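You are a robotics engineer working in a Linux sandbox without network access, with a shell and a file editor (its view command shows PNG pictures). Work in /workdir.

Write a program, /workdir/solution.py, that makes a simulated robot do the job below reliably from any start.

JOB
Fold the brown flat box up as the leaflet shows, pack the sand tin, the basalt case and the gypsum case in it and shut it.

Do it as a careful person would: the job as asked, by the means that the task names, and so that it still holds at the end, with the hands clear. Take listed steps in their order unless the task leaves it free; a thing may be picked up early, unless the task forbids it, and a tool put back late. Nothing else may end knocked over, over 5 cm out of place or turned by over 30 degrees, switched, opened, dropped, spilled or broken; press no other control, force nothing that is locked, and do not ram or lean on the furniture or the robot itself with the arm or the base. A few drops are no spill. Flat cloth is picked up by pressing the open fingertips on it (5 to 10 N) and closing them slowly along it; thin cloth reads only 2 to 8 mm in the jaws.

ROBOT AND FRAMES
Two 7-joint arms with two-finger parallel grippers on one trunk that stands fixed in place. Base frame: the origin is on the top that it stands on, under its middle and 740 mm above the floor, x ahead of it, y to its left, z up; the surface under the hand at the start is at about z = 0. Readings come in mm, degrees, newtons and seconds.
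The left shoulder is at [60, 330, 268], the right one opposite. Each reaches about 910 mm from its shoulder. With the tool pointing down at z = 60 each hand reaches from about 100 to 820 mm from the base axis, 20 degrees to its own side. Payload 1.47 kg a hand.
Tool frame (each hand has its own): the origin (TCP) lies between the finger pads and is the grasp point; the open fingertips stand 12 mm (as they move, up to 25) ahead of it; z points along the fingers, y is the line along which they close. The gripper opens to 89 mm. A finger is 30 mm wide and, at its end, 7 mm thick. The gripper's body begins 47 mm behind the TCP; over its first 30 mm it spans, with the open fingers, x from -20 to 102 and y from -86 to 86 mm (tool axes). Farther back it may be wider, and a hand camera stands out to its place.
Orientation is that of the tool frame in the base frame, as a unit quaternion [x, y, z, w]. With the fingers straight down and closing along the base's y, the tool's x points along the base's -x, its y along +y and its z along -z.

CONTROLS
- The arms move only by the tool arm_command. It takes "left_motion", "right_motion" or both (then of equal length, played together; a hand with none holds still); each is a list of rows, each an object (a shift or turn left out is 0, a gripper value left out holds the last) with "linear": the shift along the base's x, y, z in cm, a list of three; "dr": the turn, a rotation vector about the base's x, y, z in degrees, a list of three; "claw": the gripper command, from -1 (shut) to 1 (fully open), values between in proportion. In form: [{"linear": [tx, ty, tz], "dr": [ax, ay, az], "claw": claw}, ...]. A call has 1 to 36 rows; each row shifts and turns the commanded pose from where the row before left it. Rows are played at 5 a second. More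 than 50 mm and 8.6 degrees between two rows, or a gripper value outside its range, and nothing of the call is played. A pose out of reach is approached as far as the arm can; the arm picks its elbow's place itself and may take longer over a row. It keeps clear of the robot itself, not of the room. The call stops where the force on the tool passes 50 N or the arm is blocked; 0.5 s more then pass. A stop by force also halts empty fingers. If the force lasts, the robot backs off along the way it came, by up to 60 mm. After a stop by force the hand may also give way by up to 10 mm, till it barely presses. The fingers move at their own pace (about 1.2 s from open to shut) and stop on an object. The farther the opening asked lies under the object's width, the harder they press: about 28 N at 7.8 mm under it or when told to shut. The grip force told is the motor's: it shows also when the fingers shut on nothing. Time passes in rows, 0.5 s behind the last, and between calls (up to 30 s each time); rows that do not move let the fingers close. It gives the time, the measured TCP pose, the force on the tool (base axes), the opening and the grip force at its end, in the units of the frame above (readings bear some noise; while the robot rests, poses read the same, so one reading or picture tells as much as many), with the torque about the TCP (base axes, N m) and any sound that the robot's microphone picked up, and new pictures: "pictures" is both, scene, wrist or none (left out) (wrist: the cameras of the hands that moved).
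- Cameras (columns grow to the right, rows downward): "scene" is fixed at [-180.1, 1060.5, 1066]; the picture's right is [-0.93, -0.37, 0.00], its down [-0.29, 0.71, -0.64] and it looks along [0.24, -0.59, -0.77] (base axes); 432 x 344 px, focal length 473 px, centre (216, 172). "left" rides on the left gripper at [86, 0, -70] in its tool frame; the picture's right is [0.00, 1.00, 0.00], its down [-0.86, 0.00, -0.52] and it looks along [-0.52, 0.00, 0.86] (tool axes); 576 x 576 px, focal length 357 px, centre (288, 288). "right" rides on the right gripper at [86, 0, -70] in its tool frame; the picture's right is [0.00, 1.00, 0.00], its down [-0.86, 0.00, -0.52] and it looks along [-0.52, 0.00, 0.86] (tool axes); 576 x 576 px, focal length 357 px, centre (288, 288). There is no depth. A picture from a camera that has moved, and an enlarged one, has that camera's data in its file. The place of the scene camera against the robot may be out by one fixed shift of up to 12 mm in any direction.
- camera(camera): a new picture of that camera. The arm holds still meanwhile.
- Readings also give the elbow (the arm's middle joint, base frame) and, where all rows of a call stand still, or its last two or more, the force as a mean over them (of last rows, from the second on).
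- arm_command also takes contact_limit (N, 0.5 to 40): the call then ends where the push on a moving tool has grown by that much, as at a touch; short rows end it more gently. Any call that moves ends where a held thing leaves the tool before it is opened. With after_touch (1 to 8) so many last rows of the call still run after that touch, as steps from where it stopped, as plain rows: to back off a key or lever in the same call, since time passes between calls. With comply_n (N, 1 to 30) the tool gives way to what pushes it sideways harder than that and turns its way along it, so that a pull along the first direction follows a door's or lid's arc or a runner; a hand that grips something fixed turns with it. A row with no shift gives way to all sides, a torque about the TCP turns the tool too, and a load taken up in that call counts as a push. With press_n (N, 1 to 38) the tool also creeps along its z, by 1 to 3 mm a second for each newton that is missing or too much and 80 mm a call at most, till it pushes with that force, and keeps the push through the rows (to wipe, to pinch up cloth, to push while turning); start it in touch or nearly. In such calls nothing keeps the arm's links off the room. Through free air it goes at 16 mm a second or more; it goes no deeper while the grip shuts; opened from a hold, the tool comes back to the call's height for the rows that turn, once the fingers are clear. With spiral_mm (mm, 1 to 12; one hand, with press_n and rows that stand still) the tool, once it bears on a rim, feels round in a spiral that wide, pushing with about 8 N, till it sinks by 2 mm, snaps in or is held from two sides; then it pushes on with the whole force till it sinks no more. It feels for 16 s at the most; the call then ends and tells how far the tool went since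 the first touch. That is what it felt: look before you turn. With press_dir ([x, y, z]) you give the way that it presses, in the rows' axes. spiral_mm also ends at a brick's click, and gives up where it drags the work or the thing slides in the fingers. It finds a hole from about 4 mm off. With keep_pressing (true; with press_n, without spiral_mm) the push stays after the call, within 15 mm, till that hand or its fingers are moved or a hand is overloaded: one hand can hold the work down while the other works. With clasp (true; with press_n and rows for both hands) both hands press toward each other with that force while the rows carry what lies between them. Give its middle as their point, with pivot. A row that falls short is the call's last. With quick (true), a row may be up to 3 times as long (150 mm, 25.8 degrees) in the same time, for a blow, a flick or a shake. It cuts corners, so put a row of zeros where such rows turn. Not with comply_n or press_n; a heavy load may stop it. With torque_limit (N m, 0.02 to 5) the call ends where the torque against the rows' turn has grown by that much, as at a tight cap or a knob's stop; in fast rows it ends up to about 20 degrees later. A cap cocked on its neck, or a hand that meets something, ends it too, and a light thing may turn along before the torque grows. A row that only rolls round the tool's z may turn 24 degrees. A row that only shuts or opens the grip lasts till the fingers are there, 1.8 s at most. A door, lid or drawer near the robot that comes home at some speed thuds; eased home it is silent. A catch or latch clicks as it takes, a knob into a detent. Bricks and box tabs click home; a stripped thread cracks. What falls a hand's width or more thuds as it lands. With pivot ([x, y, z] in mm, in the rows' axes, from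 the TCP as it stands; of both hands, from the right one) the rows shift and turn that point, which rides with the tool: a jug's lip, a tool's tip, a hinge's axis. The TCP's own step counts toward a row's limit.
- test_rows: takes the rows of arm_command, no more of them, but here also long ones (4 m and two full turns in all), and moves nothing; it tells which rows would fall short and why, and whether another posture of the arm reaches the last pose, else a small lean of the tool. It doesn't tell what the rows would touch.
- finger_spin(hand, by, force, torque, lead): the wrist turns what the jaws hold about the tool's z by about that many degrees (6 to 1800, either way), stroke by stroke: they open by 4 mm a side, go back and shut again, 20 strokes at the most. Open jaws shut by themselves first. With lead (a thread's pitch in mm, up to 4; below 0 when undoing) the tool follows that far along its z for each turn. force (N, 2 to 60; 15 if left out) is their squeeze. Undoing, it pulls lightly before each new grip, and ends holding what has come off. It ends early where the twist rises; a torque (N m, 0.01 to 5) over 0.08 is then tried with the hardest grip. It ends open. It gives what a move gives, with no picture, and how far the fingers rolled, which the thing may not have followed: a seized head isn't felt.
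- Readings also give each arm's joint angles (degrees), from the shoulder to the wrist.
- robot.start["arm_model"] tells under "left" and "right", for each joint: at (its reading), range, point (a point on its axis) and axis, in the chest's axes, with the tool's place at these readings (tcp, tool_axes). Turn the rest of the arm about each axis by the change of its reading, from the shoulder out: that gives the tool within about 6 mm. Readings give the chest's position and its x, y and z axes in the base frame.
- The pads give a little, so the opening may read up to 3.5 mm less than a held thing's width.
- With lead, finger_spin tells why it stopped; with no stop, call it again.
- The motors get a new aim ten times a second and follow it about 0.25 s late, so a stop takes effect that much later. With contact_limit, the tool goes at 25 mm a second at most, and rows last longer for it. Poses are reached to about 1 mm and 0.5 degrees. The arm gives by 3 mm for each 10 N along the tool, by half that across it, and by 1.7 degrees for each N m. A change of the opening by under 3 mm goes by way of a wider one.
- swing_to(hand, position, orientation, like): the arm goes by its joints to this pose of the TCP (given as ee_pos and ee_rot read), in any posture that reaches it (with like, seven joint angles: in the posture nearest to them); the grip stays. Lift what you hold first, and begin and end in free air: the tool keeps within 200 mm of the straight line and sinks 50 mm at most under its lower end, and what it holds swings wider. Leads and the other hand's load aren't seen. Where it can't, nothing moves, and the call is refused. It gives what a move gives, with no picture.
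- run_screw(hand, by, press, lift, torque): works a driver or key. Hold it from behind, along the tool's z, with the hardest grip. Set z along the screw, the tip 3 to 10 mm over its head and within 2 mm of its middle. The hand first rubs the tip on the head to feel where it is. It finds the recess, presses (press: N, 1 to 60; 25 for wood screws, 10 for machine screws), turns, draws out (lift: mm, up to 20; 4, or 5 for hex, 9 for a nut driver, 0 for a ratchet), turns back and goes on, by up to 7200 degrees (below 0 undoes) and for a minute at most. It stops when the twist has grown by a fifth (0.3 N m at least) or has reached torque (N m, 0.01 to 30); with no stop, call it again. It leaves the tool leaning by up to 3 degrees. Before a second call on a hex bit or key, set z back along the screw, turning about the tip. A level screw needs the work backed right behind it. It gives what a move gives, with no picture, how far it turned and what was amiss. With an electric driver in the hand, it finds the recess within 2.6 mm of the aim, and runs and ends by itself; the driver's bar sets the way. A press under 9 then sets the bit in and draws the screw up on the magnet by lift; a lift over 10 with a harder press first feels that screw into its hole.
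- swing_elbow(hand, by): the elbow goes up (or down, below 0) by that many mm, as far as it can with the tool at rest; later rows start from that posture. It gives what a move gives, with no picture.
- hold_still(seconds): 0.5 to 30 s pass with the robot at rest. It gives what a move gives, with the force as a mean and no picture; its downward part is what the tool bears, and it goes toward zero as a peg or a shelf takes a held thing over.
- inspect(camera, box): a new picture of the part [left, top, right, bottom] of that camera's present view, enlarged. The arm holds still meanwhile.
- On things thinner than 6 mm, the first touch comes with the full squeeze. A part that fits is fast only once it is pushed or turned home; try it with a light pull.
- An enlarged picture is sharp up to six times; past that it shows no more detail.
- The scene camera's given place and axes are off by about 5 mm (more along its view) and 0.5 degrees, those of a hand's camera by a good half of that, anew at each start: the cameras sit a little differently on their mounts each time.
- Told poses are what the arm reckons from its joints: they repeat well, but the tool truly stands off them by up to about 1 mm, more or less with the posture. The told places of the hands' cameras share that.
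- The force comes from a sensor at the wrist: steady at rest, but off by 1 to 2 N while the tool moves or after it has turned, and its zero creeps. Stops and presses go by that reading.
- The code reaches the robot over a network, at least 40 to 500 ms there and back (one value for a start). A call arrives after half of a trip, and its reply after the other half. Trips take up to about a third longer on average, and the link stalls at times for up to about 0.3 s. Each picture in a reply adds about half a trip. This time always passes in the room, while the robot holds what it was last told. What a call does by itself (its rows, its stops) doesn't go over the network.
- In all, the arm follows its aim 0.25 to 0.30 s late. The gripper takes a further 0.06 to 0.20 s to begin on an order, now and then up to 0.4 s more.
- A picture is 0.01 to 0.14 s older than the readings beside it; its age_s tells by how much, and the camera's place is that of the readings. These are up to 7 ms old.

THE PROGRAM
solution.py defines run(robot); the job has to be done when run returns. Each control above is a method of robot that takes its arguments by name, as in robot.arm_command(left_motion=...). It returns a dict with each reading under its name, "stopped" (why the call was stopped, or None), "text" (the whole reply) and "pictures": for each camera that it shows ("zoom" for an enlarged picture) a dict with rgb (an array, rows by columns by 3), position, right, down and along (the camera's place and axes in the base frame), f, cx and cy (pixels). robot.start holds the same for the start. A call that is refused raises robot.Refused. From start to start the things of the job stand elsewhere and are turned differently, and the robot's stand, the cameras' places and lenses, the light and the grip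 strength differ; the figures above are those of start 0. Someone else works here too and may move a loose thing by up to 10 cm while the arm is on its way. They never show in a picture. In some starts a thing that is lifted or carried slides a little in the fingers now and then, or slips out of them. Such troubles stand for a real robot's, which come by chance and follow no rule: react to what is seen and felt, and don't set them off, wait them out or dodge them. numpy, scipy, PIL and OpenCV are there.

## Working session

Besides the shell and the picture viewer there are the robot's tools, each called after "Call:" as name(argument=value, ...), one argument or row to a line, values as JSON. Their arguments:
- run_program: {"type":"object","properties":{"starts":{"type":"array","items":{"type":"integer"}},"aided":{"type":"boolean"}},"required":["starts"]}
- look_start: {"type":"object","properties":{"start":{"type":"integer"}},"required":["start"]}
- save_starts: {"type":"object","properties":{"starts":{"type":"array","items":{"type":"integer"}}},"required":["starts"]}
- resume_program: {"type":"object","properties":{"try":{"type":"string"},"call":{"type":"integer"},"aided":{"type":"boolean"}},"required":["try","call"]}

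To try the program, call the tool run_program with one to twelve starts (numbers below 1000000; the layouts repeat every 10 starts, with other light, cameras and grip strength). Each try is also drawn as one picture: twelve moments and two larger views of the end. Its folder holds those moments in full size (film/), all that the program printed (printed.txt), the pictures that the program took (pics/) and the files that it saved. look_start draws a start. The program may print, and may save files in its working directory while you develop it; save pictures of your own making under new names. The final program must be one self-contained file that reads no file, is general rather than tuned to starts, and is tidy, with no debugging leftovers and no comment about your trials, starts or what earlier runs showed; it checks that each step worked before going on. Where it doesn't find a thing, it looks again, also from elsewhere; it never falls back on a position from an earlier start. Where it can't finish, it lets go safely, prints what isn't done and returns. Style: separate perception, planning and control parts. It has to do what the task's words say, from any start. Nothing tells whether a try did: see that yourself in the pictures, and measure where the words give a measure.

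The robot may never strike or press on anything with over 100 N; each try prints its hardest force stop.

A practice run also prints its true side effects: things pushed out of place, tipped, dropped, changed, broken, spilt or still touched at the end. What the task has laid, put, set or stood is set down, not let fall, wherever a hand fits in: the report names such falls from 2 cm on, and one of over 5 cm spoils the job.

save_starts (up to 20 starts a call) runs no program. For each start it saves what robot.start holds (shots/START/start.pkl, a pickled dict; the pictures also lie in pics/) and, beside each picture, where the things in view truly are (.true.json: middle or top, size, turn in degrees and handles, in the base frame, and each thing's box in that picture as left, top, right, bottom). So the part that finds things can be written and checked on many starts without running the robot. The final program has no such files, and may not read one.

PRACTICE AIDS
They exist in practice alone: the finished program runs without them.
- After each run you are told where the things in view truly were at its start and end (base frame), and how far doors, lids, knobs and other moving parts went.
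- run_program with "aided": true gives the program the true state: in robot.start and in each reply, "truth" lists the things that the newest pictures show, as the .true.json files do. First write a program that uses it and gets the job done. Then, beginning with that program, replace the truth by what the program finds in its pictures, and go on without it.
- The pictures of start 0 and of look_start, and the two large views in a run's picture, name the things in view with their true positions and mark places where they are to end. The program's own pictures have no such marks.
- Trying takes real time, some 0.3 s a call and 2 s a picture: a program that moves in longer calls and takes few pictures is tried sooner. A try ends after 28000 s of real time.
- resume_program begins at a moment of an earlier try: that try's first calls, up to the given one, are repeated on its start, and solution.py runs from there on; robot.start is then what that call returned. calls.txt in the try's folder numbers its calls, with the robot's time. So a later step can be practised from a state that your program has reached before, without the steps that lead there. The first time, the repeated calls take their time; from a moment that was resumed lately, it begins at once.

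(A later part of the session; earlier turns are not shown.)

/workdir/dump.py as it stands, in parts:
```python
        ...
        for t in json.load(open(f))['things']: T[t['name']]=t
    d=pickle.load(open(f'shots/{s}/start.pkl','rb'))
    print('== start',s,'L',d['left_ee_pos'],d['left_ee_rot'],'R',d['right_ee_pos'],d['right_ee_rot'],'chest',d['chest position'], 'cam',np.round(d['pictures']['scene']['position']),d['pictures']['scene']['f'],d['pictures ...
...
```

View /workdir/pics/scenes2.png

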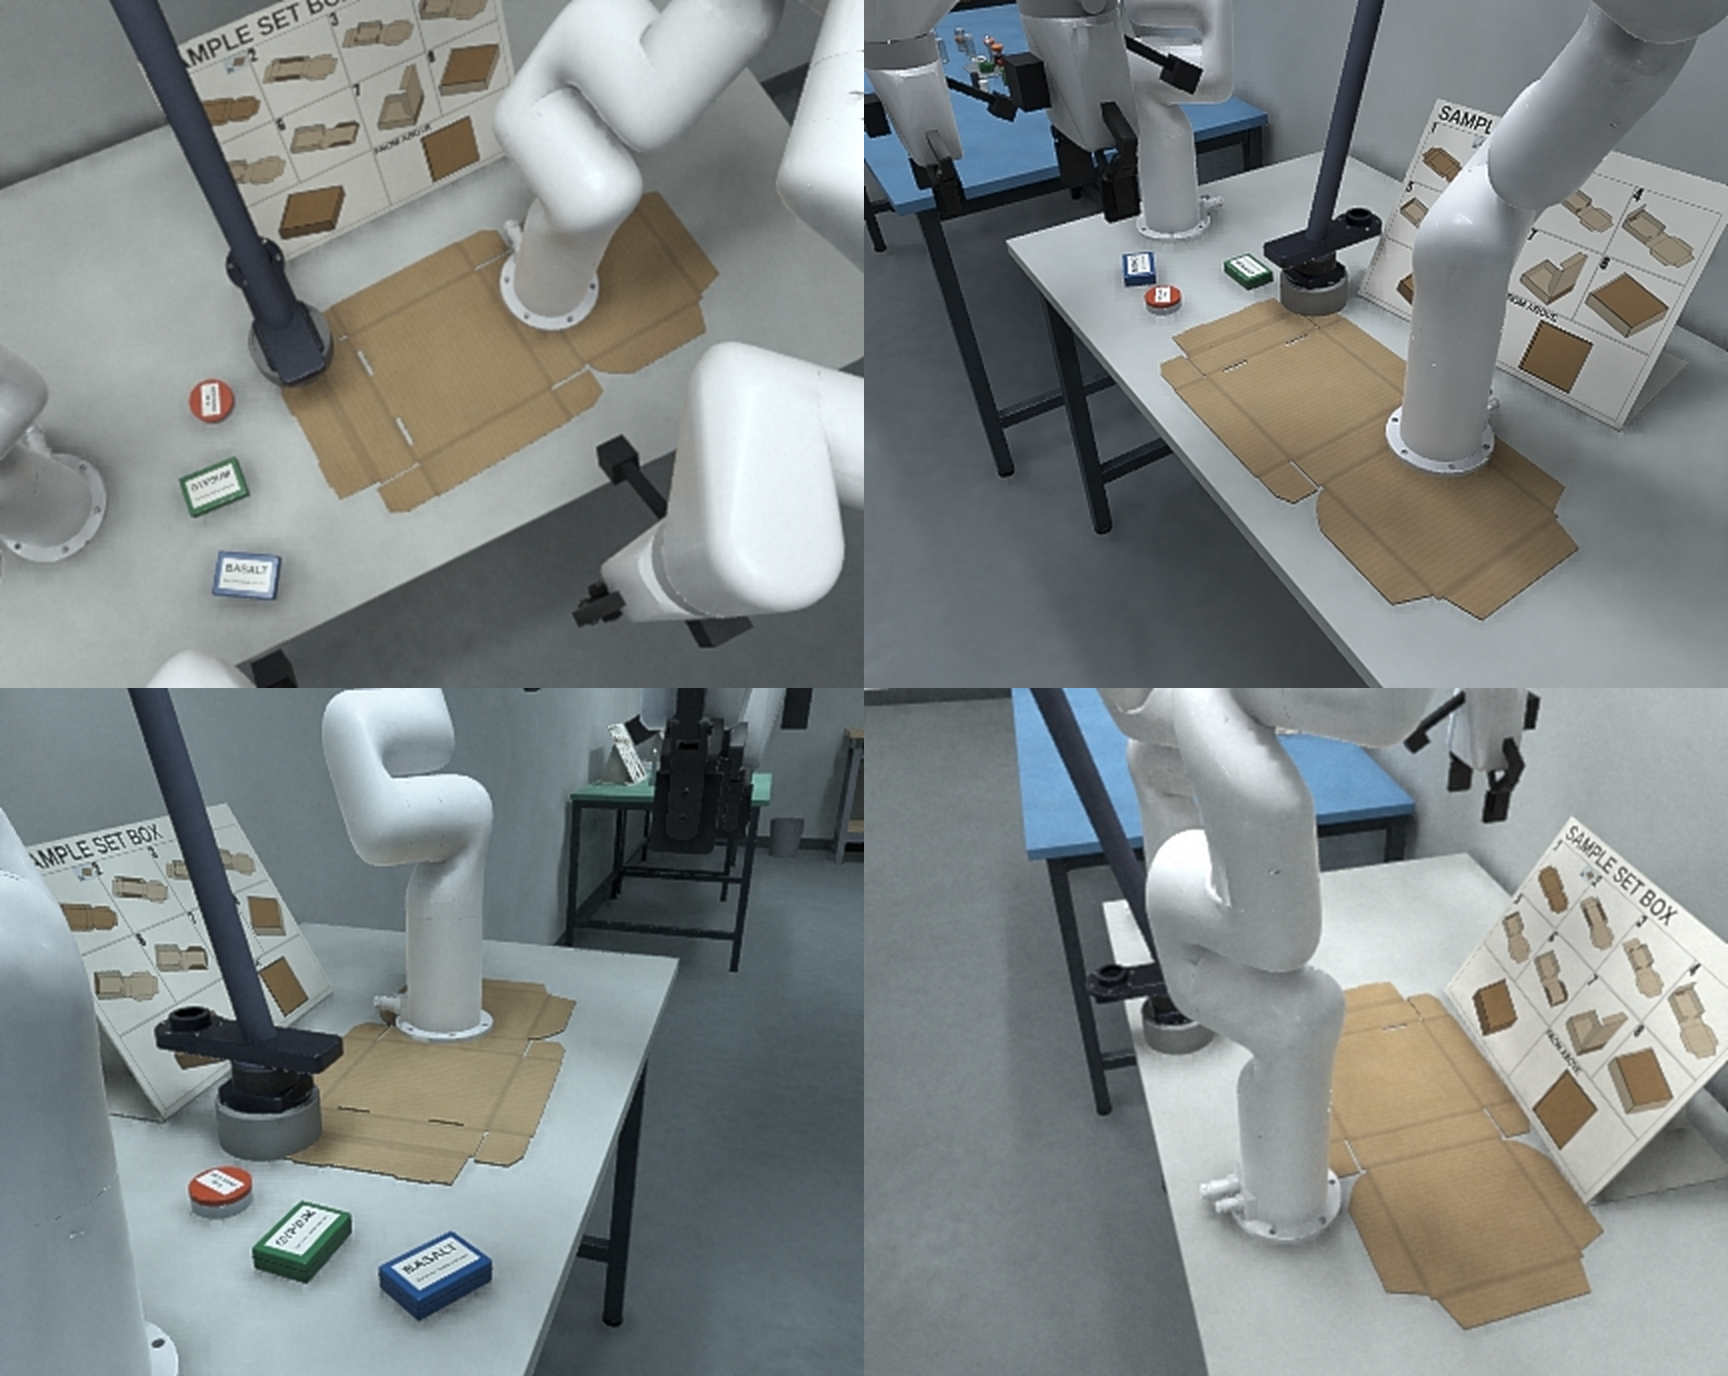

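```bash
cd /workdir && cat > solution.py <<'E'
import os, sys, time
def run(robot):
    t=time.time()
    r=robot.inspect(camera='scene', box=[25,25,215,215])
    print(time.time()-t, r.keys(), r['pictures']['zoom']['rgb'].shape)
    r=robot.inspect(camera='scene', box=[35,75,125,165])
    r=robot.inspect(camera='scene', box=[100,40,190,130])
    r=robot.inspect(camera='scene', box=[60,105,150,195])
    print(r['text'])
    print(r.get('truth'))
E
```

```text
(no output)
```

Call:
run_program(
  starts=[2],
  aided=true,
)

```text
start 2: the program ran to its end; ended at 1 s after 4 calls; force stops 0; side effects: none; picture: runs/002_start2/film.png
truly, at the start (base frame, mm): brown flat box middle [127.0, -156.0, 2.0], turned 176.0 degrees; sand tin middle [253.0, 82.0, 10.0], turned -75.0 degrees; brown flat box inside top [127.0, -158.0, 3.0], turned 176.0 degrees; basalt case middle [144.0, 137.0, 10.0], turned 160.0 degrees; gypsum case middle [148.0, 239.0, 10.0], turned 36.0 degrees; box leaflet middle [420.0, -145.0, 133.0], turned -85.0 degrees; brown flat box left side middle [242.0, -165.0, 2.0], turned to 0.0 degrees (shut 90.0, open 0.0); brown flat box left front ear middle [251.0, -43.0, 2.0], turned to -0.0 degrees (shut 90.0, open 0.0); brown flat box left back ear middle [233.0, -285.0, 2.0], turned to 0.0 degrees (shut 90.0, open 0.0); brown flat box front wall middle [136.0, -36.0, 2.0], turned to -0.0 degrees (shut 90.0, open 0.0); brown flat box wall top middle [138.0, -9.0, 2.0], turned to -0.0 degrees (shut 90.0, open 0.0); brown flat box inner wall middle [140.0, 18.0, 2.0], turned to 0.0 degrees (shut 90.0, open 0.0); brown flat box back wall middle [118.0, -277.0, 2.0], turned to -0.0 degrees (shut 90.0, open 0.0)
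truly, at the end (base frame, mm): brown flat box middle [127.0, -156.0, 2.0], turned 176.0 degrees; sand tin middle [253.0, 82.0, 10.0], turned -75.0 degrees; brown flat box inside top [127.0, -158.0, 3.0], turned 176.0 degrees; basalt case middle [144.0, 137.0, 10.0], turned 160.0 degrees; gypsum case middle [148.0, 239.0, 10.0], turned 36.0 degrees; box leaflet middle [420.0, -145.0, 133.0], turned -85.0 degrees; brown flat box left side middle [242.0, -165.0, 2.0], turned to 0.0 degrees (shut 90.0, open 0.0); brown flat box left front ear middle [251.0, -43.0, 2.0], turned to -0.0 degrees (shut 90.0, open 0.0); brown flat box left back ear middle [233.0, -285.0, 2.0], turned to 0.0 degrees (shut 90.0, open 0.0); brown flat box front wall middle [136.0, -36.0, 2.0], turned to -0.0 degrees (shut 90.0, open 0.0); brown flat box wall top middle [138.0, -9.0, 2.0], turned to -0.0 degrees (shut 90.0, open 0.0); brown flat box inner wall middle [140.0, 18.0, 2.0], turned to 0.0 degrees (shut 90.0, open 0.0); brown flat box back wall middle [118.0, -277.0, 2.0], turned to -0.0 degrees (shut 90.0, open 0.0)
truly, parts that move: brown flat box left side turns from 90 (shut) to 0 (open) degrees: 0 at the start, 0 to 0 on the way, 0 at the end; brown flat box left front ear turns from 90 (shut) to 0 (open) degrees: -0 at the start, -0 to -0 on the way, -0 at the end; brown flat box left back ear turns from 90 (shut) to 0 (open) degrees: 0 at the start, 0 to 0 on the way, 0 at the end; brown flat box front wall turns from 90 (shut) to 0 (open) degrees: -0 at the start, -0 to -0 on the way, -0 at the end; brown flat box wall top turns from 90 (shut) to 0 (open) degrees: -0 at the start, -0 to -0 on the way, -0 at the end; brown flat box inner wall turns from 90 (shut) to 0 (open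) degrees: 0 at the start, 0 to 0 on the way, 0 at the end; brown flat box back wall turns from 90 (shut) to 0 (open) degrees: -0 at the start, -0 to -0 on the way, -0 at the end
0.7908303737640381 dict_keys(['stopped', 'text', '1.81 times; it has an f, cx and cy of its own', 'truth', 'pictures']) (344, 432, 3)
3.82 times; it has an f, cx and cy of its own
[{'name': 'brown flat box', 'centre': [127.0, -156.0, 2.0], 'size': [183.0, 193.0, 3.0], 'yaw': 176.0, 'tilt': 0, 'foot_top_z': [0.0, 3.0]}, {'name': 'sand tin', 'centre': [253.0, 82.0, 10.0], 'size': [53.0, 53.0, 20.0], 'yaw': -75.0, 'tilt': 0, 'foot_top_z': [0.0, 20.0]}, {'name': 'brown flat box inside', 'top': [127.0, -158.0, 3.0], 'size': [156.0, 156.0], 'yaw': 176.0}, {'name': 'basalt case', 'centre': [144.0, 137.0, 10.0], 'size': [70.0, 48.0, 20.0], 'yaw': 160.0, 'tilt': 0, 'foot_top_z': [0.0, 20.0]}, {'name': 'gypsum case', 'centre': [148.0, 239.0, 10.0], 'size': [70.0, 48.0, 20.0], 'yaw': 36.0, 'tilt': 0, 'foot_top_z': [0.0, 20.0]}, {'name': 'box leaflet', 'centre': [420.0, -145.0, 133.0], 'size': [420.0, 193.0, 265.0], 'yaw': -85.0, 'tilt': 0, 'foot_top_z': [0.0, 265.0]}, {'name': 'brown flat box left side', 'centre': [242.0, -165.0, 2.0], 'moves': 'turns', 'axis': [-0.07, -1.0, 0.0], 'pivot': [218.0, -163.0, 2.0], 'now': 0.0, 'shut_open': [90.0, 0.0]}, {'name': 'brown flat box left front ear', 'centre': [251.0, -43.0, 2.0], 'handles': [[243.0, -19.0, 2.0]], 'moves': 'turns', 'axis': [1.0, -0.07, 0.0], 'pivot': [250.0, -72.0, 2.0], 'now': -0.0, 'shut_open': [90.0, 0.0]}, {'name': 'brown flat box left back ear', 'centre': [233.0, -285.0, 2.0], 'handles': [[222.0, -304.0, 2.0]], 'moves': 'turns', 'axis': [-1.0, 0.07, 0.0], 'pivot': [236.0, -258.0, 2.0], 'now': 0.0, 'shut_open': [90.0, 0.0]}, {'name': 'brown flat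 box front wall', 'centre': [136.0, -36.0, 2.0], 'moves': 'turns', 'axis': [1.0, -0.07, 0.0], 'pivot': [134.0, -60.0, 2.0], 'now': -0.0, 'shut_open': [90.0, 0.0]}, {'name': 'brown flat box wall top', 'centre': [138.0, -9.0, 2.0], 'moves': 'turns', 'axis': [1.0, -0.07, 0.0], 'pivot': [138.0, -12.0, 2.0], 'now': -0.0, 'shut_open': [90.0, 0.0]}, {'name': 'brown flat box inner wall', 'centre': [140.0, 18.0, 2.0], 'handles': [[141.0, 34.0, 2.0]], 'moves': 'turns', 'axis': [1.0, -0.07, 0.0], 'pivot': [138.0, -5.0, 2.0], 'now': 0.0, 'shut_open': [90.0, 0.0]}, {'name': 'brown flat box back wall', 'centre': [118.0, -277.0, 2.0], 'moves': 'turns', 'axis': [-1.0, 0.07, 0.0], 'pivot': [120.0, -253.0, 2.0], 'now': -0.0, 'shut_open': [90.0, 0.0]}]
```

```bash
cd /workdir && ls -R runs | head -40; cat runs/002_start2/calls.txt; python3 -c "
from PIL import Image
import glob
fs=sorted(glob.glob('runs/002_start2/pics/*zoom*.png'))
W=Image.new('RGB',(864*2,688*2))
for k,f in enumerate(fs):
    W.paste(Image.open(f).resize((864,688),Image.LANCZOS),(864*(k%2),688*(k//2)))
W.save('pics/leaf.png')
"
```

```text
runs:
002_start2

runs/002_start2:
calls.txt
film
film.png
pics
printed.txt
solution.py

runs/002_start2/film:
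00_0s.png
01_0s.png
02_0s.png
03_0s.png
04_0s.png
05_0s.png
06_1s.png
07_1s.png
08_1s.png
09_1s.png
10_1s.png
11_1s.png

runs/002_start2/pics:
000_left.json
000_left.png
000_right.json
000_right.png
000_scene.json
000_scene.png
001_zoom.json
001_zoom.png
002_zoom.json
002_zoom.png
003_zoom.json
003_zoom.png
004_zoom.json
004_zoom.png
1 0.1 s inspect
2 0.4 s inspect
3 0.7 s inspect
4 0.9 s inspect
```

View /workdir/pics/leaf.png

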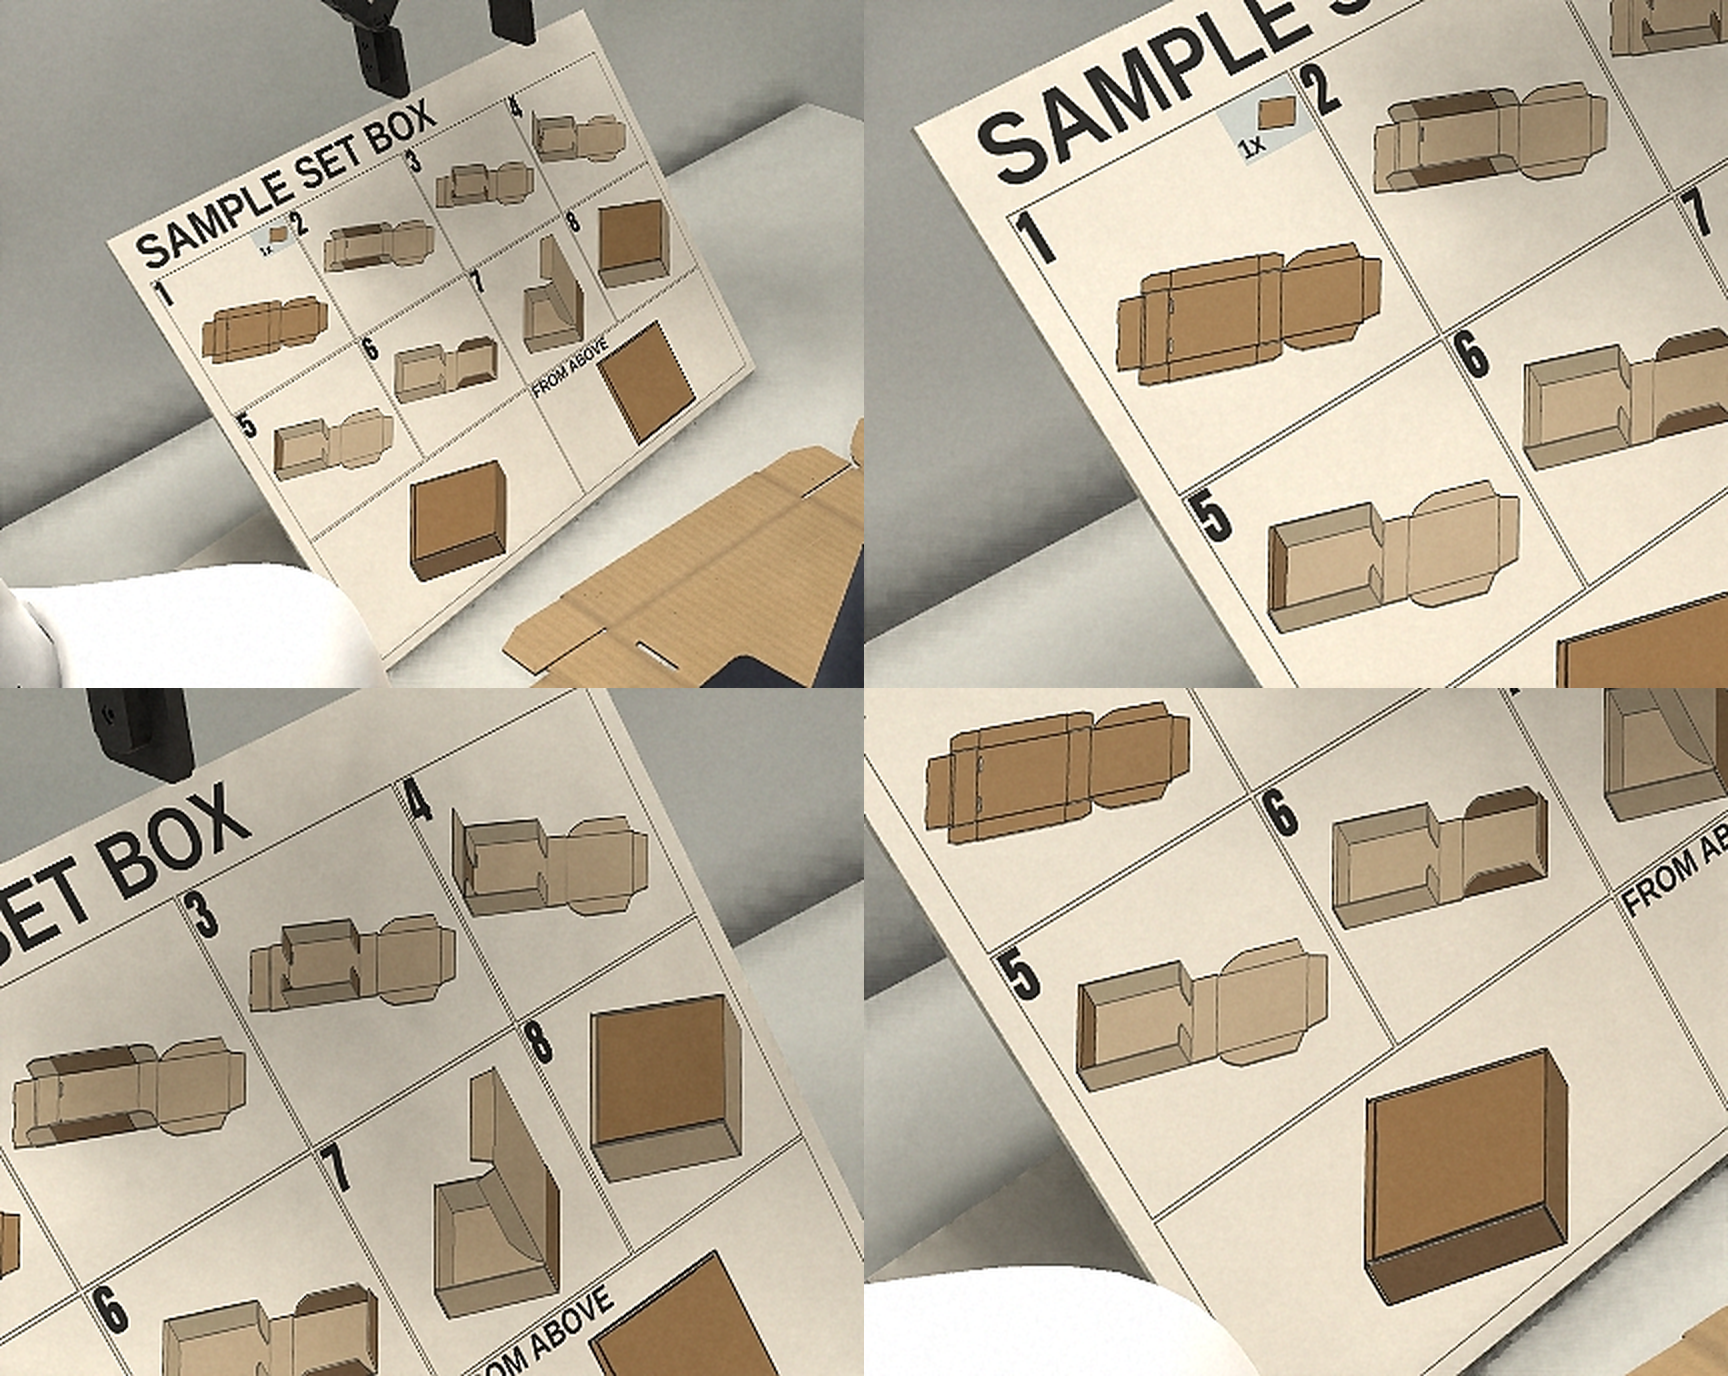

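```bash
cd /workdir && cat > util.py <<'E'
import json,pickle,glob,numpy as np,cv2
from PIL import Image
def load_pic(png):
    d=json.load(open(png[:-4]+'.json')); d['rgb']=np.array(Image.open(png).convert('RGB')); return d
def project(pic,P):
    P=np.asarray(P,float)-np.array(pic['position'])
    z=P@np.array(pic['along'])
    z=np.where(z<1,np.nan,z)
    return np.stack([pic['cx']+pic['f']*(P@np.array(pic['right']))/z,pic['cy']+pic['f']*(P@np.array(pic['down']))/z],-1)
def ortho(pic,xr,yr,step,z=0):
    xs=np.arange(xr[1],xr[0],-step); ys=np.arange(yr[1],yr[0],-step)
    X,Y=np.meshgrid(xs,ys,indexing='ij')
    uv=np.nan_to_num(project(pic,np.stack([X,Y,np.full_like(X,z)],-1)),nan=-10).astype(np.float32)-0.5
    return cv2.remap(np.asarray(pic['rgb']),uv[...,0],uv[...,1],cv2.INTER_LINEAR)
E
python3 - <<'E'
from util import *
ims=[]
for s in [10,11,2,13,4,15,6,7,8,9,12,18]:
    d=pickle.load(open(f'shots/{s}/start.pkl','rb'))
    o=ortho(d['pictures']['scene'],(-400.,800.),(-850.,850.),3.)
    for x in range(-400,801,100):
        for y in range(-800,801,100):
            cv2.circle(o,(int((850-y)/3),int((800-x)/3)),1,(255,0,0) if x and y else (0,0,255),-1)
    for c,r in (((60,330),63),((60,-330),63),((0,0),50)):
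        cv2.circle(o,(int((850-c[1])/3),int((800-c[0])/3)),r//3,(255,255,0),1)
    cv2.putText(o,str(s),(5,25),0,1,(255,255,0),2)
    ims.append(o)
Image.fromarray(np.vstack([np.hstack(ims[i:i+3]) for i in range(0,12,3)])).save('pics/ortho.png')
E
```

```text
(no output)
```

View /workdir/pics/ortho.png

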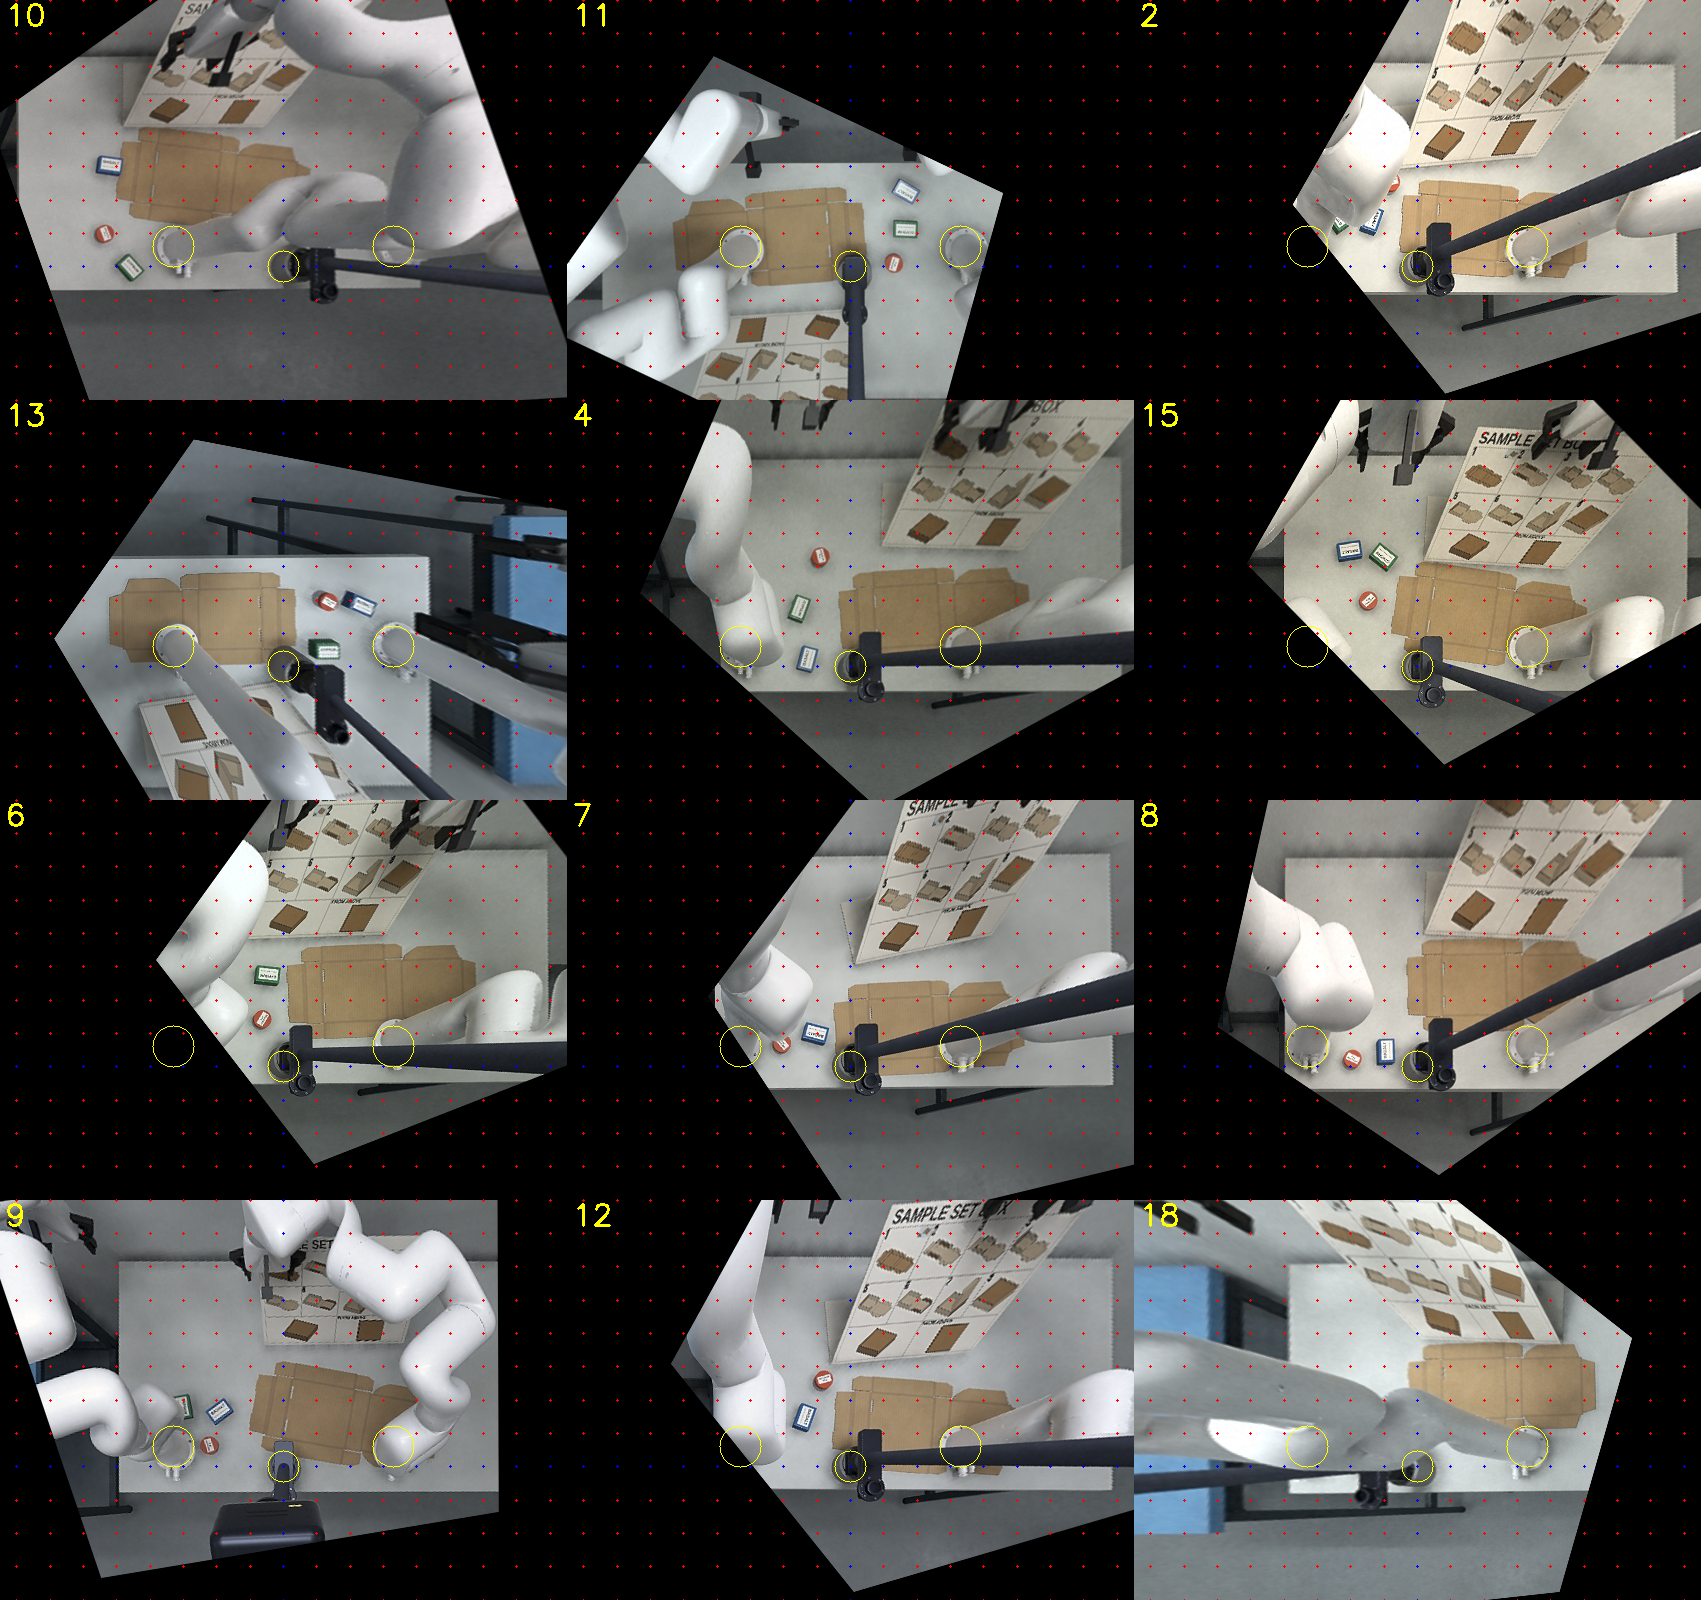

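```bash
cd /workdir && python3 -c "import mujoco" ; python3 -c "import matplotlib; print('mpl')"; python3 -c "import numba"; which gcc g++ ; python3 -c "import cv2,scipy,numpy;print(cv2.__version__,scipy.__version__,numpy.__version__)"
mkdir -p dev && cat > dev/lib0.py <<'E'
import time
import numpy as np
from scipy.spatial.transform import Rotation as Rot

def down(heading):
    h=np.radians(heading)
    x=np.array([np.cos(h),np.sin(h),0]); z=np.array([0,0,-1.])
    return Rot.from_matrix(np.stack([x,np.cross(z,x),z],1))

class Rig:
    def __init__(s,robot):
        s.robot=robot; s.last=robot.start
        if 'left_ee_pos' not in s.last: s.last=robot.hold_still(seconds=0.5)
        s.cmd={}
        for h in ('left','right'): s.sync(h)
    def pose(s,h): return np.array(s.last[h+'_ee_pos'],float),Rot.from_quat(s.last[h+'_ee_rot'])
    def sync(s,h): s.cmd[h]=s.pose(h)
    def show(s,h,tag=''):
        r=s.last
        print(f"[{r['t']:.1f}] {tag} {h} p={r[h+'_ee_pos']} cmd={np.round(s.cmd[h][0],1).tolist()} dR={np.degrees((s.pose(h)[1]*s.cmd[h][1].inv()).magnitude()):.1f} F={r[h+'_force']} M={r[h+'_moment']} gap={r[h+'_finger_gap']} q={np.round(r[h+'_joint angles']).astype(int).tolist()} stop={r['stopped']}")
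    def go(s,step=40,turn=8,pad=0,quiet=False,left=None,right=None,**kw):
        """left/right: list of (pos,rot,claw)"""
        paths={h:(p if isinstance(p,list) else [p]) for h,p in (('left',left),('right',right)) if p is not None}
        rows={h:[] for h in paths}; cur={h:s.cmd[h] for h in paths}
        for k in range(max(map(len,paths.values()))):
            seg={}
            for h,p in paths.items():
                w=p[min(k,len(p)-1)]
                P=cur[h][0] if w[0] is None else np.array(w[0],float); R=cur[h][1] if w[1] is None else w[1]
                seg[h]=(P-cur[h][0],(R*cur[h][1].inv()).as_rotvec(degrees=True),w[2] if len(w)>2 else None); cur[h]=(P,R)
            n=max(1,int(np.ceil(max(max(np.linalg.norm(d)/step,np.linalg.norm(r)/turn) for d,r,_ in seg.values())-1e-6)))
            for h,(d,r,c) in seg.items():
                row={'linear':(d/n/10).tolist(),'dr':(r/n).tolist()}
                if c is not None: row['claw']=float(c)
                rows[h]+=[row]*n
        for h in rows: rows[h]+=[{'linear':[0,0,0]}]*pad
        N=len(next(iter(rows.values())))
        for i in range(0,N,36):
            k=dict(kw)
            if i+36<N: k.pop('pictures',None)
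            s.last=s.robot.arm_command(**{h+'_motion':rows[h][i:i+36] for h in rows},**k)
            if s.last['stopped']: break
        for h in rows:
            s.cmd[h]=cur[h]
            if not quiet: s.show(h)
            if s.last['stopped'] or 'press_n' in kw: s.sync(h)
        return s.last
def angles(r):
    out={}
    for t in r.get('truth') or []:
        if 'now' in t: out[t['name'][15:]]=t['now']
        elif t['name']=='brown flat box': out['box']=(t['centre'],t['yaw'],t['tilt'])
    return out
E
cat > dev/e1.py <<'E'
def run(robot):
    g=Rig(robot)
    pic=robot.start['pictures']['scene']
    def zoom(P,half):
        d=np.array(P)-pic['position']; z=d@pic['along']
        u=pic['cx']+pic['f']*(d@pic['right'])/z; v=pic['cy']+pic['f']*(d@pic['down'])/z; h=half*pic['f']/z
        print(u,v,h)
        robot.inspect(camera='scene',box=[int(u-h*1.25),int(v-h),int(u+h*1.25),int(v+h)])
    P=np.array([250,-50,250.])
    d=np.array(pic['position'])-P; az=np.degrees(np.arctan2(d[1],d[0])); print(az)
    r=g.go(right=(P,down(az+180),1)); print(r['text'])
    zoom(P+[0,0,50],100)
    zoom(P+[0,0,10],50)
    for c in (0,-1):
        g.go(right=(None,None,c)); zoom(P+[0,0,10],50)
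    zoom(P+[0,0,50],100)
    g.go(right=(P,down(az+90))); zoom(P+[0,0,50],100); zoom(P+[0,0,10],50)
    g.go(right=([200,-30,60],down(90)))
    g.go(right=([270,-50,40],down(90)))
    for c in (-1,-0.75,-0.5,0,0.5,1):
        g.go(right=(None,None,c))
        r=g.go(right=([270,-50,0],down(90)),step=2,contact_limit=3)
        g.last=robot.hold_still(seconds=0.5); g.show('right','held')
        g.go(right=([270,-50,40],down(90)))
    print(r['text'])
E
cat dev/lib0.py dev/e1.py > solution.py
```

```text
4.12.0 1.16.1 2.3.5Traceback (most recent call last):
  File "<string>", line 1, in <module>
    import matplotlib; print('mpl')
    ^^^^^^^^^^^^^^^^^
ModuleNotFoundError: No module named 'matplotlib'
Traceback (most recent call last):
  File "<string>", line 1, in <module>
    import numba
ModuleNotFoundError: No module named 'numba'
which: no gcc in (/usr/local/sbin:/usr/local/bin:/usr/sbin:/usr/bin:/sbin:/bin)
which: no g++ in (/usr/local/sbin:/usr/local/bin:/usr/sbin:/usr/bin:/sbin:/bin)
```

Call:
run_program(
  starts=[3],
  aided=true,
)

```text
start 3: the program ran to its end; ended at 55 s after 37 calls; force stops 0; side effects: none; picture: runs/003_start3/film.png
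truly, at the start (base frame, mm): brown flat box middle [132.0, 162.0, 2.0], turned 1.0 degrees; sand tin middle [191.0, -115.0, 10.0], turned -119.0 degrees; brown flat box inside top [132.0, 164.0, 3.0], turned 1.0 degrees; basalt case middle [180.0, -216.0, 10.0], turned -114.0 degrees; gypsum case middle [45.0, -111.0, 10.0], turned -90.0 degrees; brown flat box right front ear middle [249.0, 41.0, 2.0], turned to -0.0 degrees (shut 90.0, open 0.0); brown flat box right back ear middle [246.0, 284.0, 2.0], turned to 0.0 degrees (shut 90.0, open 0.0); brown flat box right lid wing middle [235.0, 403.0, 2.0], turned to 0.0 degrees (shut 90.0, open 0.0); brown flat box inner wall middle [134.0, -13.0, 2.0], turned to 0.0 degrees (shut 90.0, open 0.0); brown flat box right side middle [248.0, 164.0, 2.0], turned to 0.0 degrees (shut 90.0, open 0.0); brown flat box wall top middle [134.0, 14.0, 2.0], turned to -0.0 degrees (shut 90.0, open 0.0)
truly, at the end (base frame, mm): brown flat box middle [132.0, 162.0, 2.0], turned 1.0 degrees; sand tin middle [191.0, -115.0, 10.0], turned -119.0 degrees; basalt case middle [180.0, -216.0, 10.0], turned -114.0 degrees; gypsum case middle [45.0, -111.0, 10.0], turned -90.0 degrees; brown flat box right front ear middle [249.0, 41.0, 2.0], turned to -0.0 degrees (shut 90.0, open 0.0); brown flat box inner wall middle [134.0, -13.0, 2.0], turned to -0.0 degrees (shut 90.0, open 0.0); brown flat box wall top middle [134.0, 14.0, 2.0], turned to -0.0 degrees (shut 90.0, open 0.0); brown flat box front wall middle [133.0, 42.0, 2.0], turned to 0.0 degrees (shut 90.0, open 0.0); brown flat box right side middle [248.0, 164.0, 2.0], turned to 0.0 degrees (shut 90.0, open 0.0); brown flat box left front ear middle [18.0, 39.0, 2.0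], turned to -0.0 degrees (shut 90.0, open 0.0); brown flat box left side middle [16.0, 161.0, 2.0], turned to 0.0 degrees (shut 90.0, open 0.0); brown flat box right back ear middle [246.0, 284.0, 2.0], turned to 0.0 degrees (shut 90.0, open 0.0); brown flat box right lid wing middle [235.0, 403.0, 2.0], turned to 0.0 degrees (shut 90.0, open 0.0)
truly, parts that move: brown flat box right front ear turns from 90 (shut) to 0 (open) degrees: -0 at the start, -0 to -0 on the way, -0 at the end; brown flat box right back ear turns from 90 (shut) to 0 (open) degrees: 0 at the start, 0 to 0 on the way, 0 at the end; brown flat box right lid wing turns from 90 (shut) to 0 (open) degrees: 0 at the start, 0 to 0 on the way, 0 at the end; brown flat box inner wall turns from 90 (shut) to 0 (open) degrees: 0 at the start, 0 to 0 on the way, -0 at the end; brown flat box right side turns from 90 (shut) to 0 (open) degrees: 0 at the start, 0 to 0 on the way, 0 at the end; brown flat box wall top turns from 90 (shut) to 0 (open) degrees: -0 at the start, -0 to -0 on the way, -0 at the end; brown flat box front wall turns from 90 (shut) to 0 (open) degrees: -0 at the start, -0 to -0 on the way, 0 at the end; brown flat box left front ear turns from 90 (shut) to 0 (open) degrees: -0 at the start, -0 to -0 on the way, -0 at the end
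e
[42.0]  right p=[269.6, -49.8, 40.0] cmd=[270.0, -50.0, 40.0] dR=0.1 F=[0.0, -0.3, -0.1] M=[0.04, 0.01, 0.0] gap=66.9 q=[62, 0, -9, 154, 0, 26, -36] stop=None
[45.1]  right p=[269.7, -49.9, 19.3] cmd=[270.0, -50.0, 0.0] dR=0.1 F=[0.1, 0.0, 0.6] M=[0.01, 0.05, 0.0] gap=66.9 q=[62, 5, -8, 154, 1, 22, -38] stop=stopped in row 12 (right hand): the force on the tool changed by as much as was asked; the commanded pose now lies on the row's line, as far along as the tool got
[46.4] held right p=[269.7, -50.0, 19.3] cmd=[269.7, -49.9, 19.3] dR=0.1 F=[-0.1, 0.1, 0.4] M=[0.03, 0.01, 0.0] gap=66.9 q=[62, 5, -8, 154, 1, 22, -38] stop=None
[47.3]  right p=[269.6, -50.2, 39.5] cmd=[270.0, -50.0, 40.0] dR=0.2 F=[-0.2, 0.0, -0.2] M=[0.0, -0.04, 0.0] gap=66.9 q=[62, 0, -8, 154, 1, 26, -38] stop=None
[48.9]  right p=[269.9, -50.1, 40.5] cmd=[270.0, -50.0, 40.0] dR=0.2 F=[0.2, -0.1, 0.0] M=[0.01, 0.03, 0.0] gap=88.9 q=[62, 0, -8, 154, 1, 26, -38] stop=None
[52.9]  right p=[270.0, -49.7, 12.0] cmd=[270.0, -50.0, 0.0] dR=0.4 F=[0.3, -0.1, 0.5] M=[-0.01, 0.03, 0.01] gap=88.9 q=[61, 6, -8, 154, 3, 20, -40] stop=stopped in row 16 (right hand): the force on the tool changed by as much as was asked; the commanded pose now lies on the row's line, as far along as the tool got
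[54.1] held right p=[270.0, -49.7, 12.0] cmd=[270.0, -49.7, 12.0] dR=0.1 F=[0.2, -0.1, 0.5] M=[0.02, 0.01, 0.0] gap=88.9 q=[61, 6, -8, 154, 3, 20, -40] stop=None
[55.1]  right p=[269.4, -50.6, 39.5] cmd=[270.0, -50.0, 40.0] dR=0.4 F=[0.0, 0.1, -0.2] M=[-0.01, -0.01, -0.01] gap=88.9 q=[61, 0, -8, 154, -1, 26, -36] stop=None
t: 52.9
left_ee_pos: [552.1, 343.8, 248.2]
left_ee_rot: [-0.001, 1.0, 0.0, 0.0]
left_force: [0.2, -0.1, 0.1]
left_moment: [0.01, 0.02, 0.0]
left_finger_gap: 88.9
left_grasp_force: 0.2
left_joint angles: [104.9, -47.1, -82.0, 106.0, -46.8, 84.8, -148.0]
left_elbow: [164.1, 518.9, 473.1]
right_ee_pos: [270.0, -49.7, 12.0]
right_ee_rot: [0.707, 0.708, -0.001, -0.003]
right_force: [0.3, -0.1, 0.5]
right_moment: [-0.01, 0.03, 0.01]
right_finger_gap: 88.9
right_grasp_force: 0.1
right_joint angles: [61.1, 6.2, -7.5, 153.7, 3.3, 20.2, -39.6]
right_elbow: [106.1, -260.1, 554.1]
right joints allow a turn about the tool's z of: [220.0, -140.0]
chest position: [-0.0, -0.0, 267.9]
chest axes: [[1.0, 0.0, 0.0], [0.0, 1.0, 0.0], [0.0, 0.0, 1.0]]
stopped in row 16 (right hand): the force on the tool changed by as much as was asked; the commanded pose now lies on the row's line, as far along as the tool got
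```

```bash
cd /workdir; python3 -c "import mujoco; print(mujoco.__version__)"; grep -E "held|^\[[0-9]\.|^\[1" runs/003_start3/printed.txt | cut -c1-200; cat > dev/mont.py <<'E'
import sys,glob
from PIL import Image
out=sys.argv[1]; cols=int(sys.argv[2]); w=int(sys.argv[3]); fs=[f for a in sys.argv[4:] for f in sorted(glob.glob(a))]
ims=[Image.open(f).convert('RGB') for f in fs]
ims=[i.resize((w,int(i.height*w/i.width)),Image.LANCZOS) for i in ims]
h=max(i.height for i in ims)
W=Image.new('RGB',(w*cols,h*((len(ims)+cols-1)//cols)))
from PIL import ImageDraw
for k,i in enumerate(ims):
    ImageDraw.Draw(i).text((3,3),fs[k].split('/')[-1][:-4],fill=(255,255,0))
    W.paste(i,(w*(k%cols),h*(k//cols)))
W.save(out); print(len(ims),W.size)
E
python3 dev/mont.py pics/m.png 3 600 'runs/003_start3/pics/*zoom.png'
```

```text
3.10.0
[2.5]  right p=[249.8, -49.2, 250.7] cmd=[250.0, -50.0, 250.0] dR=0.3 F=[2.5, -1.4, -0.5] M=[0.08, 0.29, 0.0] gap=88.9 q=[75, -28, -16, 138, -8, 69, -51] stop=None
[5.0]  right p=[250.0, -49.5, 250.3] cmd=[250.0, -50.0, 250.0] dR=0.2 F=[2.3, -1.8, -0.8] M=[0.12, 0.27, 0.0] gap=44.9 q=[75, -28, -16, 138, -8, 68, -51] stop=None
[7.1]  right p=[250.0, -49.5, 250.3] cmd=[250.0, -50.0, 250.0] dR=0.2 F=[2.3, -1.9, -0.7] M=[0.13, 0.26, 0.01] gap=0.0 q=[75, -28, -16, 138, -8, 68, -51] stop=None
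[11.0]  right p=[250.3, -49.4, 250.3] cmd=[250.0, -50.0, 250.0] dR=0.1 F=[4.3, -2.7, -1.3] M=[0.14, 0.5, 0.01] gap=0.0 q=[57, -26, -1, 138, -1, 68, 32] stop=None
[14.2]  right p=[200.1, -30.1, 60.5] cmd=[200.0, -30.0, 60.0] dR=0.3 F=[2.9, -2.1, -1.2] M=[0.13, 0.34, 0.01] gap=0.0 q=[69, -7, -5, 157, -2, 30, -24] stop=None
[15.6]  right p=[269.6, -50.0, 40.4] cmd=[270.0, -50.0, 40.0] dR=0.1 F=[3.0, -1.9, -1.0] M=[0.09, 0.34, 0.01] gap=0.0 q=[64, 0, -10, 154, 0, 26, -37] stop=None
[16.6]  right p=[269.4, -49.9, 40.4] cmd=[270.0, -50.0, 40.0] dR=0.1 F=[3.0, -2.1, -1.2] M=[0.11, 0.35, 0.01] gap=0.0 q=[64, 0, -10, 154, 0, 26, -37] stop=None
[19.4]  right p=[269.8, -49.4, 24.2] cmd=[270.0, -50.0, 0.0] dR=0.2 F=[-0.1, -0.2, 1.0] M=[-0.01, 0.0, 0.01] gap=0.0 q=[63, 4, -10, 154, 1, 23, -38] stop=stopped in row 11 (right hand): the force on t
[20.7] held right p=[269.9, -49.3, 24.2] cmd=[269.8, -49.4, 24.2] dR=0.2 F=[-0.3, -0.2, 0.6] M=[0.01, -0.03, 0.01] gap=0.0 q=[63, 4, -10, 154, 1, 23, -38] stop=None
[26.9] held right p=[269.6, -50.1, 25.1] cmd=[269.6, -50.1, 25.1] dR=0.0 F=[-0.1, 0.0, 0.6] M=[0.01, 0.01, 0.01] gap=10.8 q=[63, 3, -10, 154, 1, 23, -38] stop=None
[33.0] held right p=[270.6, -50.5, 25.0] cmd=[270.6, -50.5, 25.0] dR=0.0 F=[-0.4, 0.3, 0.2] M=[-0.05, -0.03, 0.0] gap=22.0 q=[62, 3, -9, 154, 2, 23, -38] stop=None
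[39.6] held right p=[270.0, -50.1, 23.7] cmd=[270.0, -50.1, 23.7] dR=0.1 F=[-0.3, -0.3, 0.0] M=[0.03, -0.03, 0.01] gap=44.0 q=[62, 4, -9, 154, 1, 23, -38] stop=None
[46.4] held right p=[269.7, -50.0, 19.3] cmd=[269.7, -49.9, 19.3] dR=0.1 F=[-0.1, 0.1, 0.4] M=[0.03, 0.01, 0.0] gap=66.9 q=[62, 5, -8, 154, 1, 22, -38] stop=None
[54.1] held right p=[270.0, -49.7, 12.0] cmd=[270.0, -49.7, 12.0] dR=0.1 F=[0.2, -0.1, 0.5] M=[0.02, 0.01, 0.0] gap=88.9 q=[61, 6, -8, 154, 3, 20, -40] stop=None
7 (1800, 1431)
```

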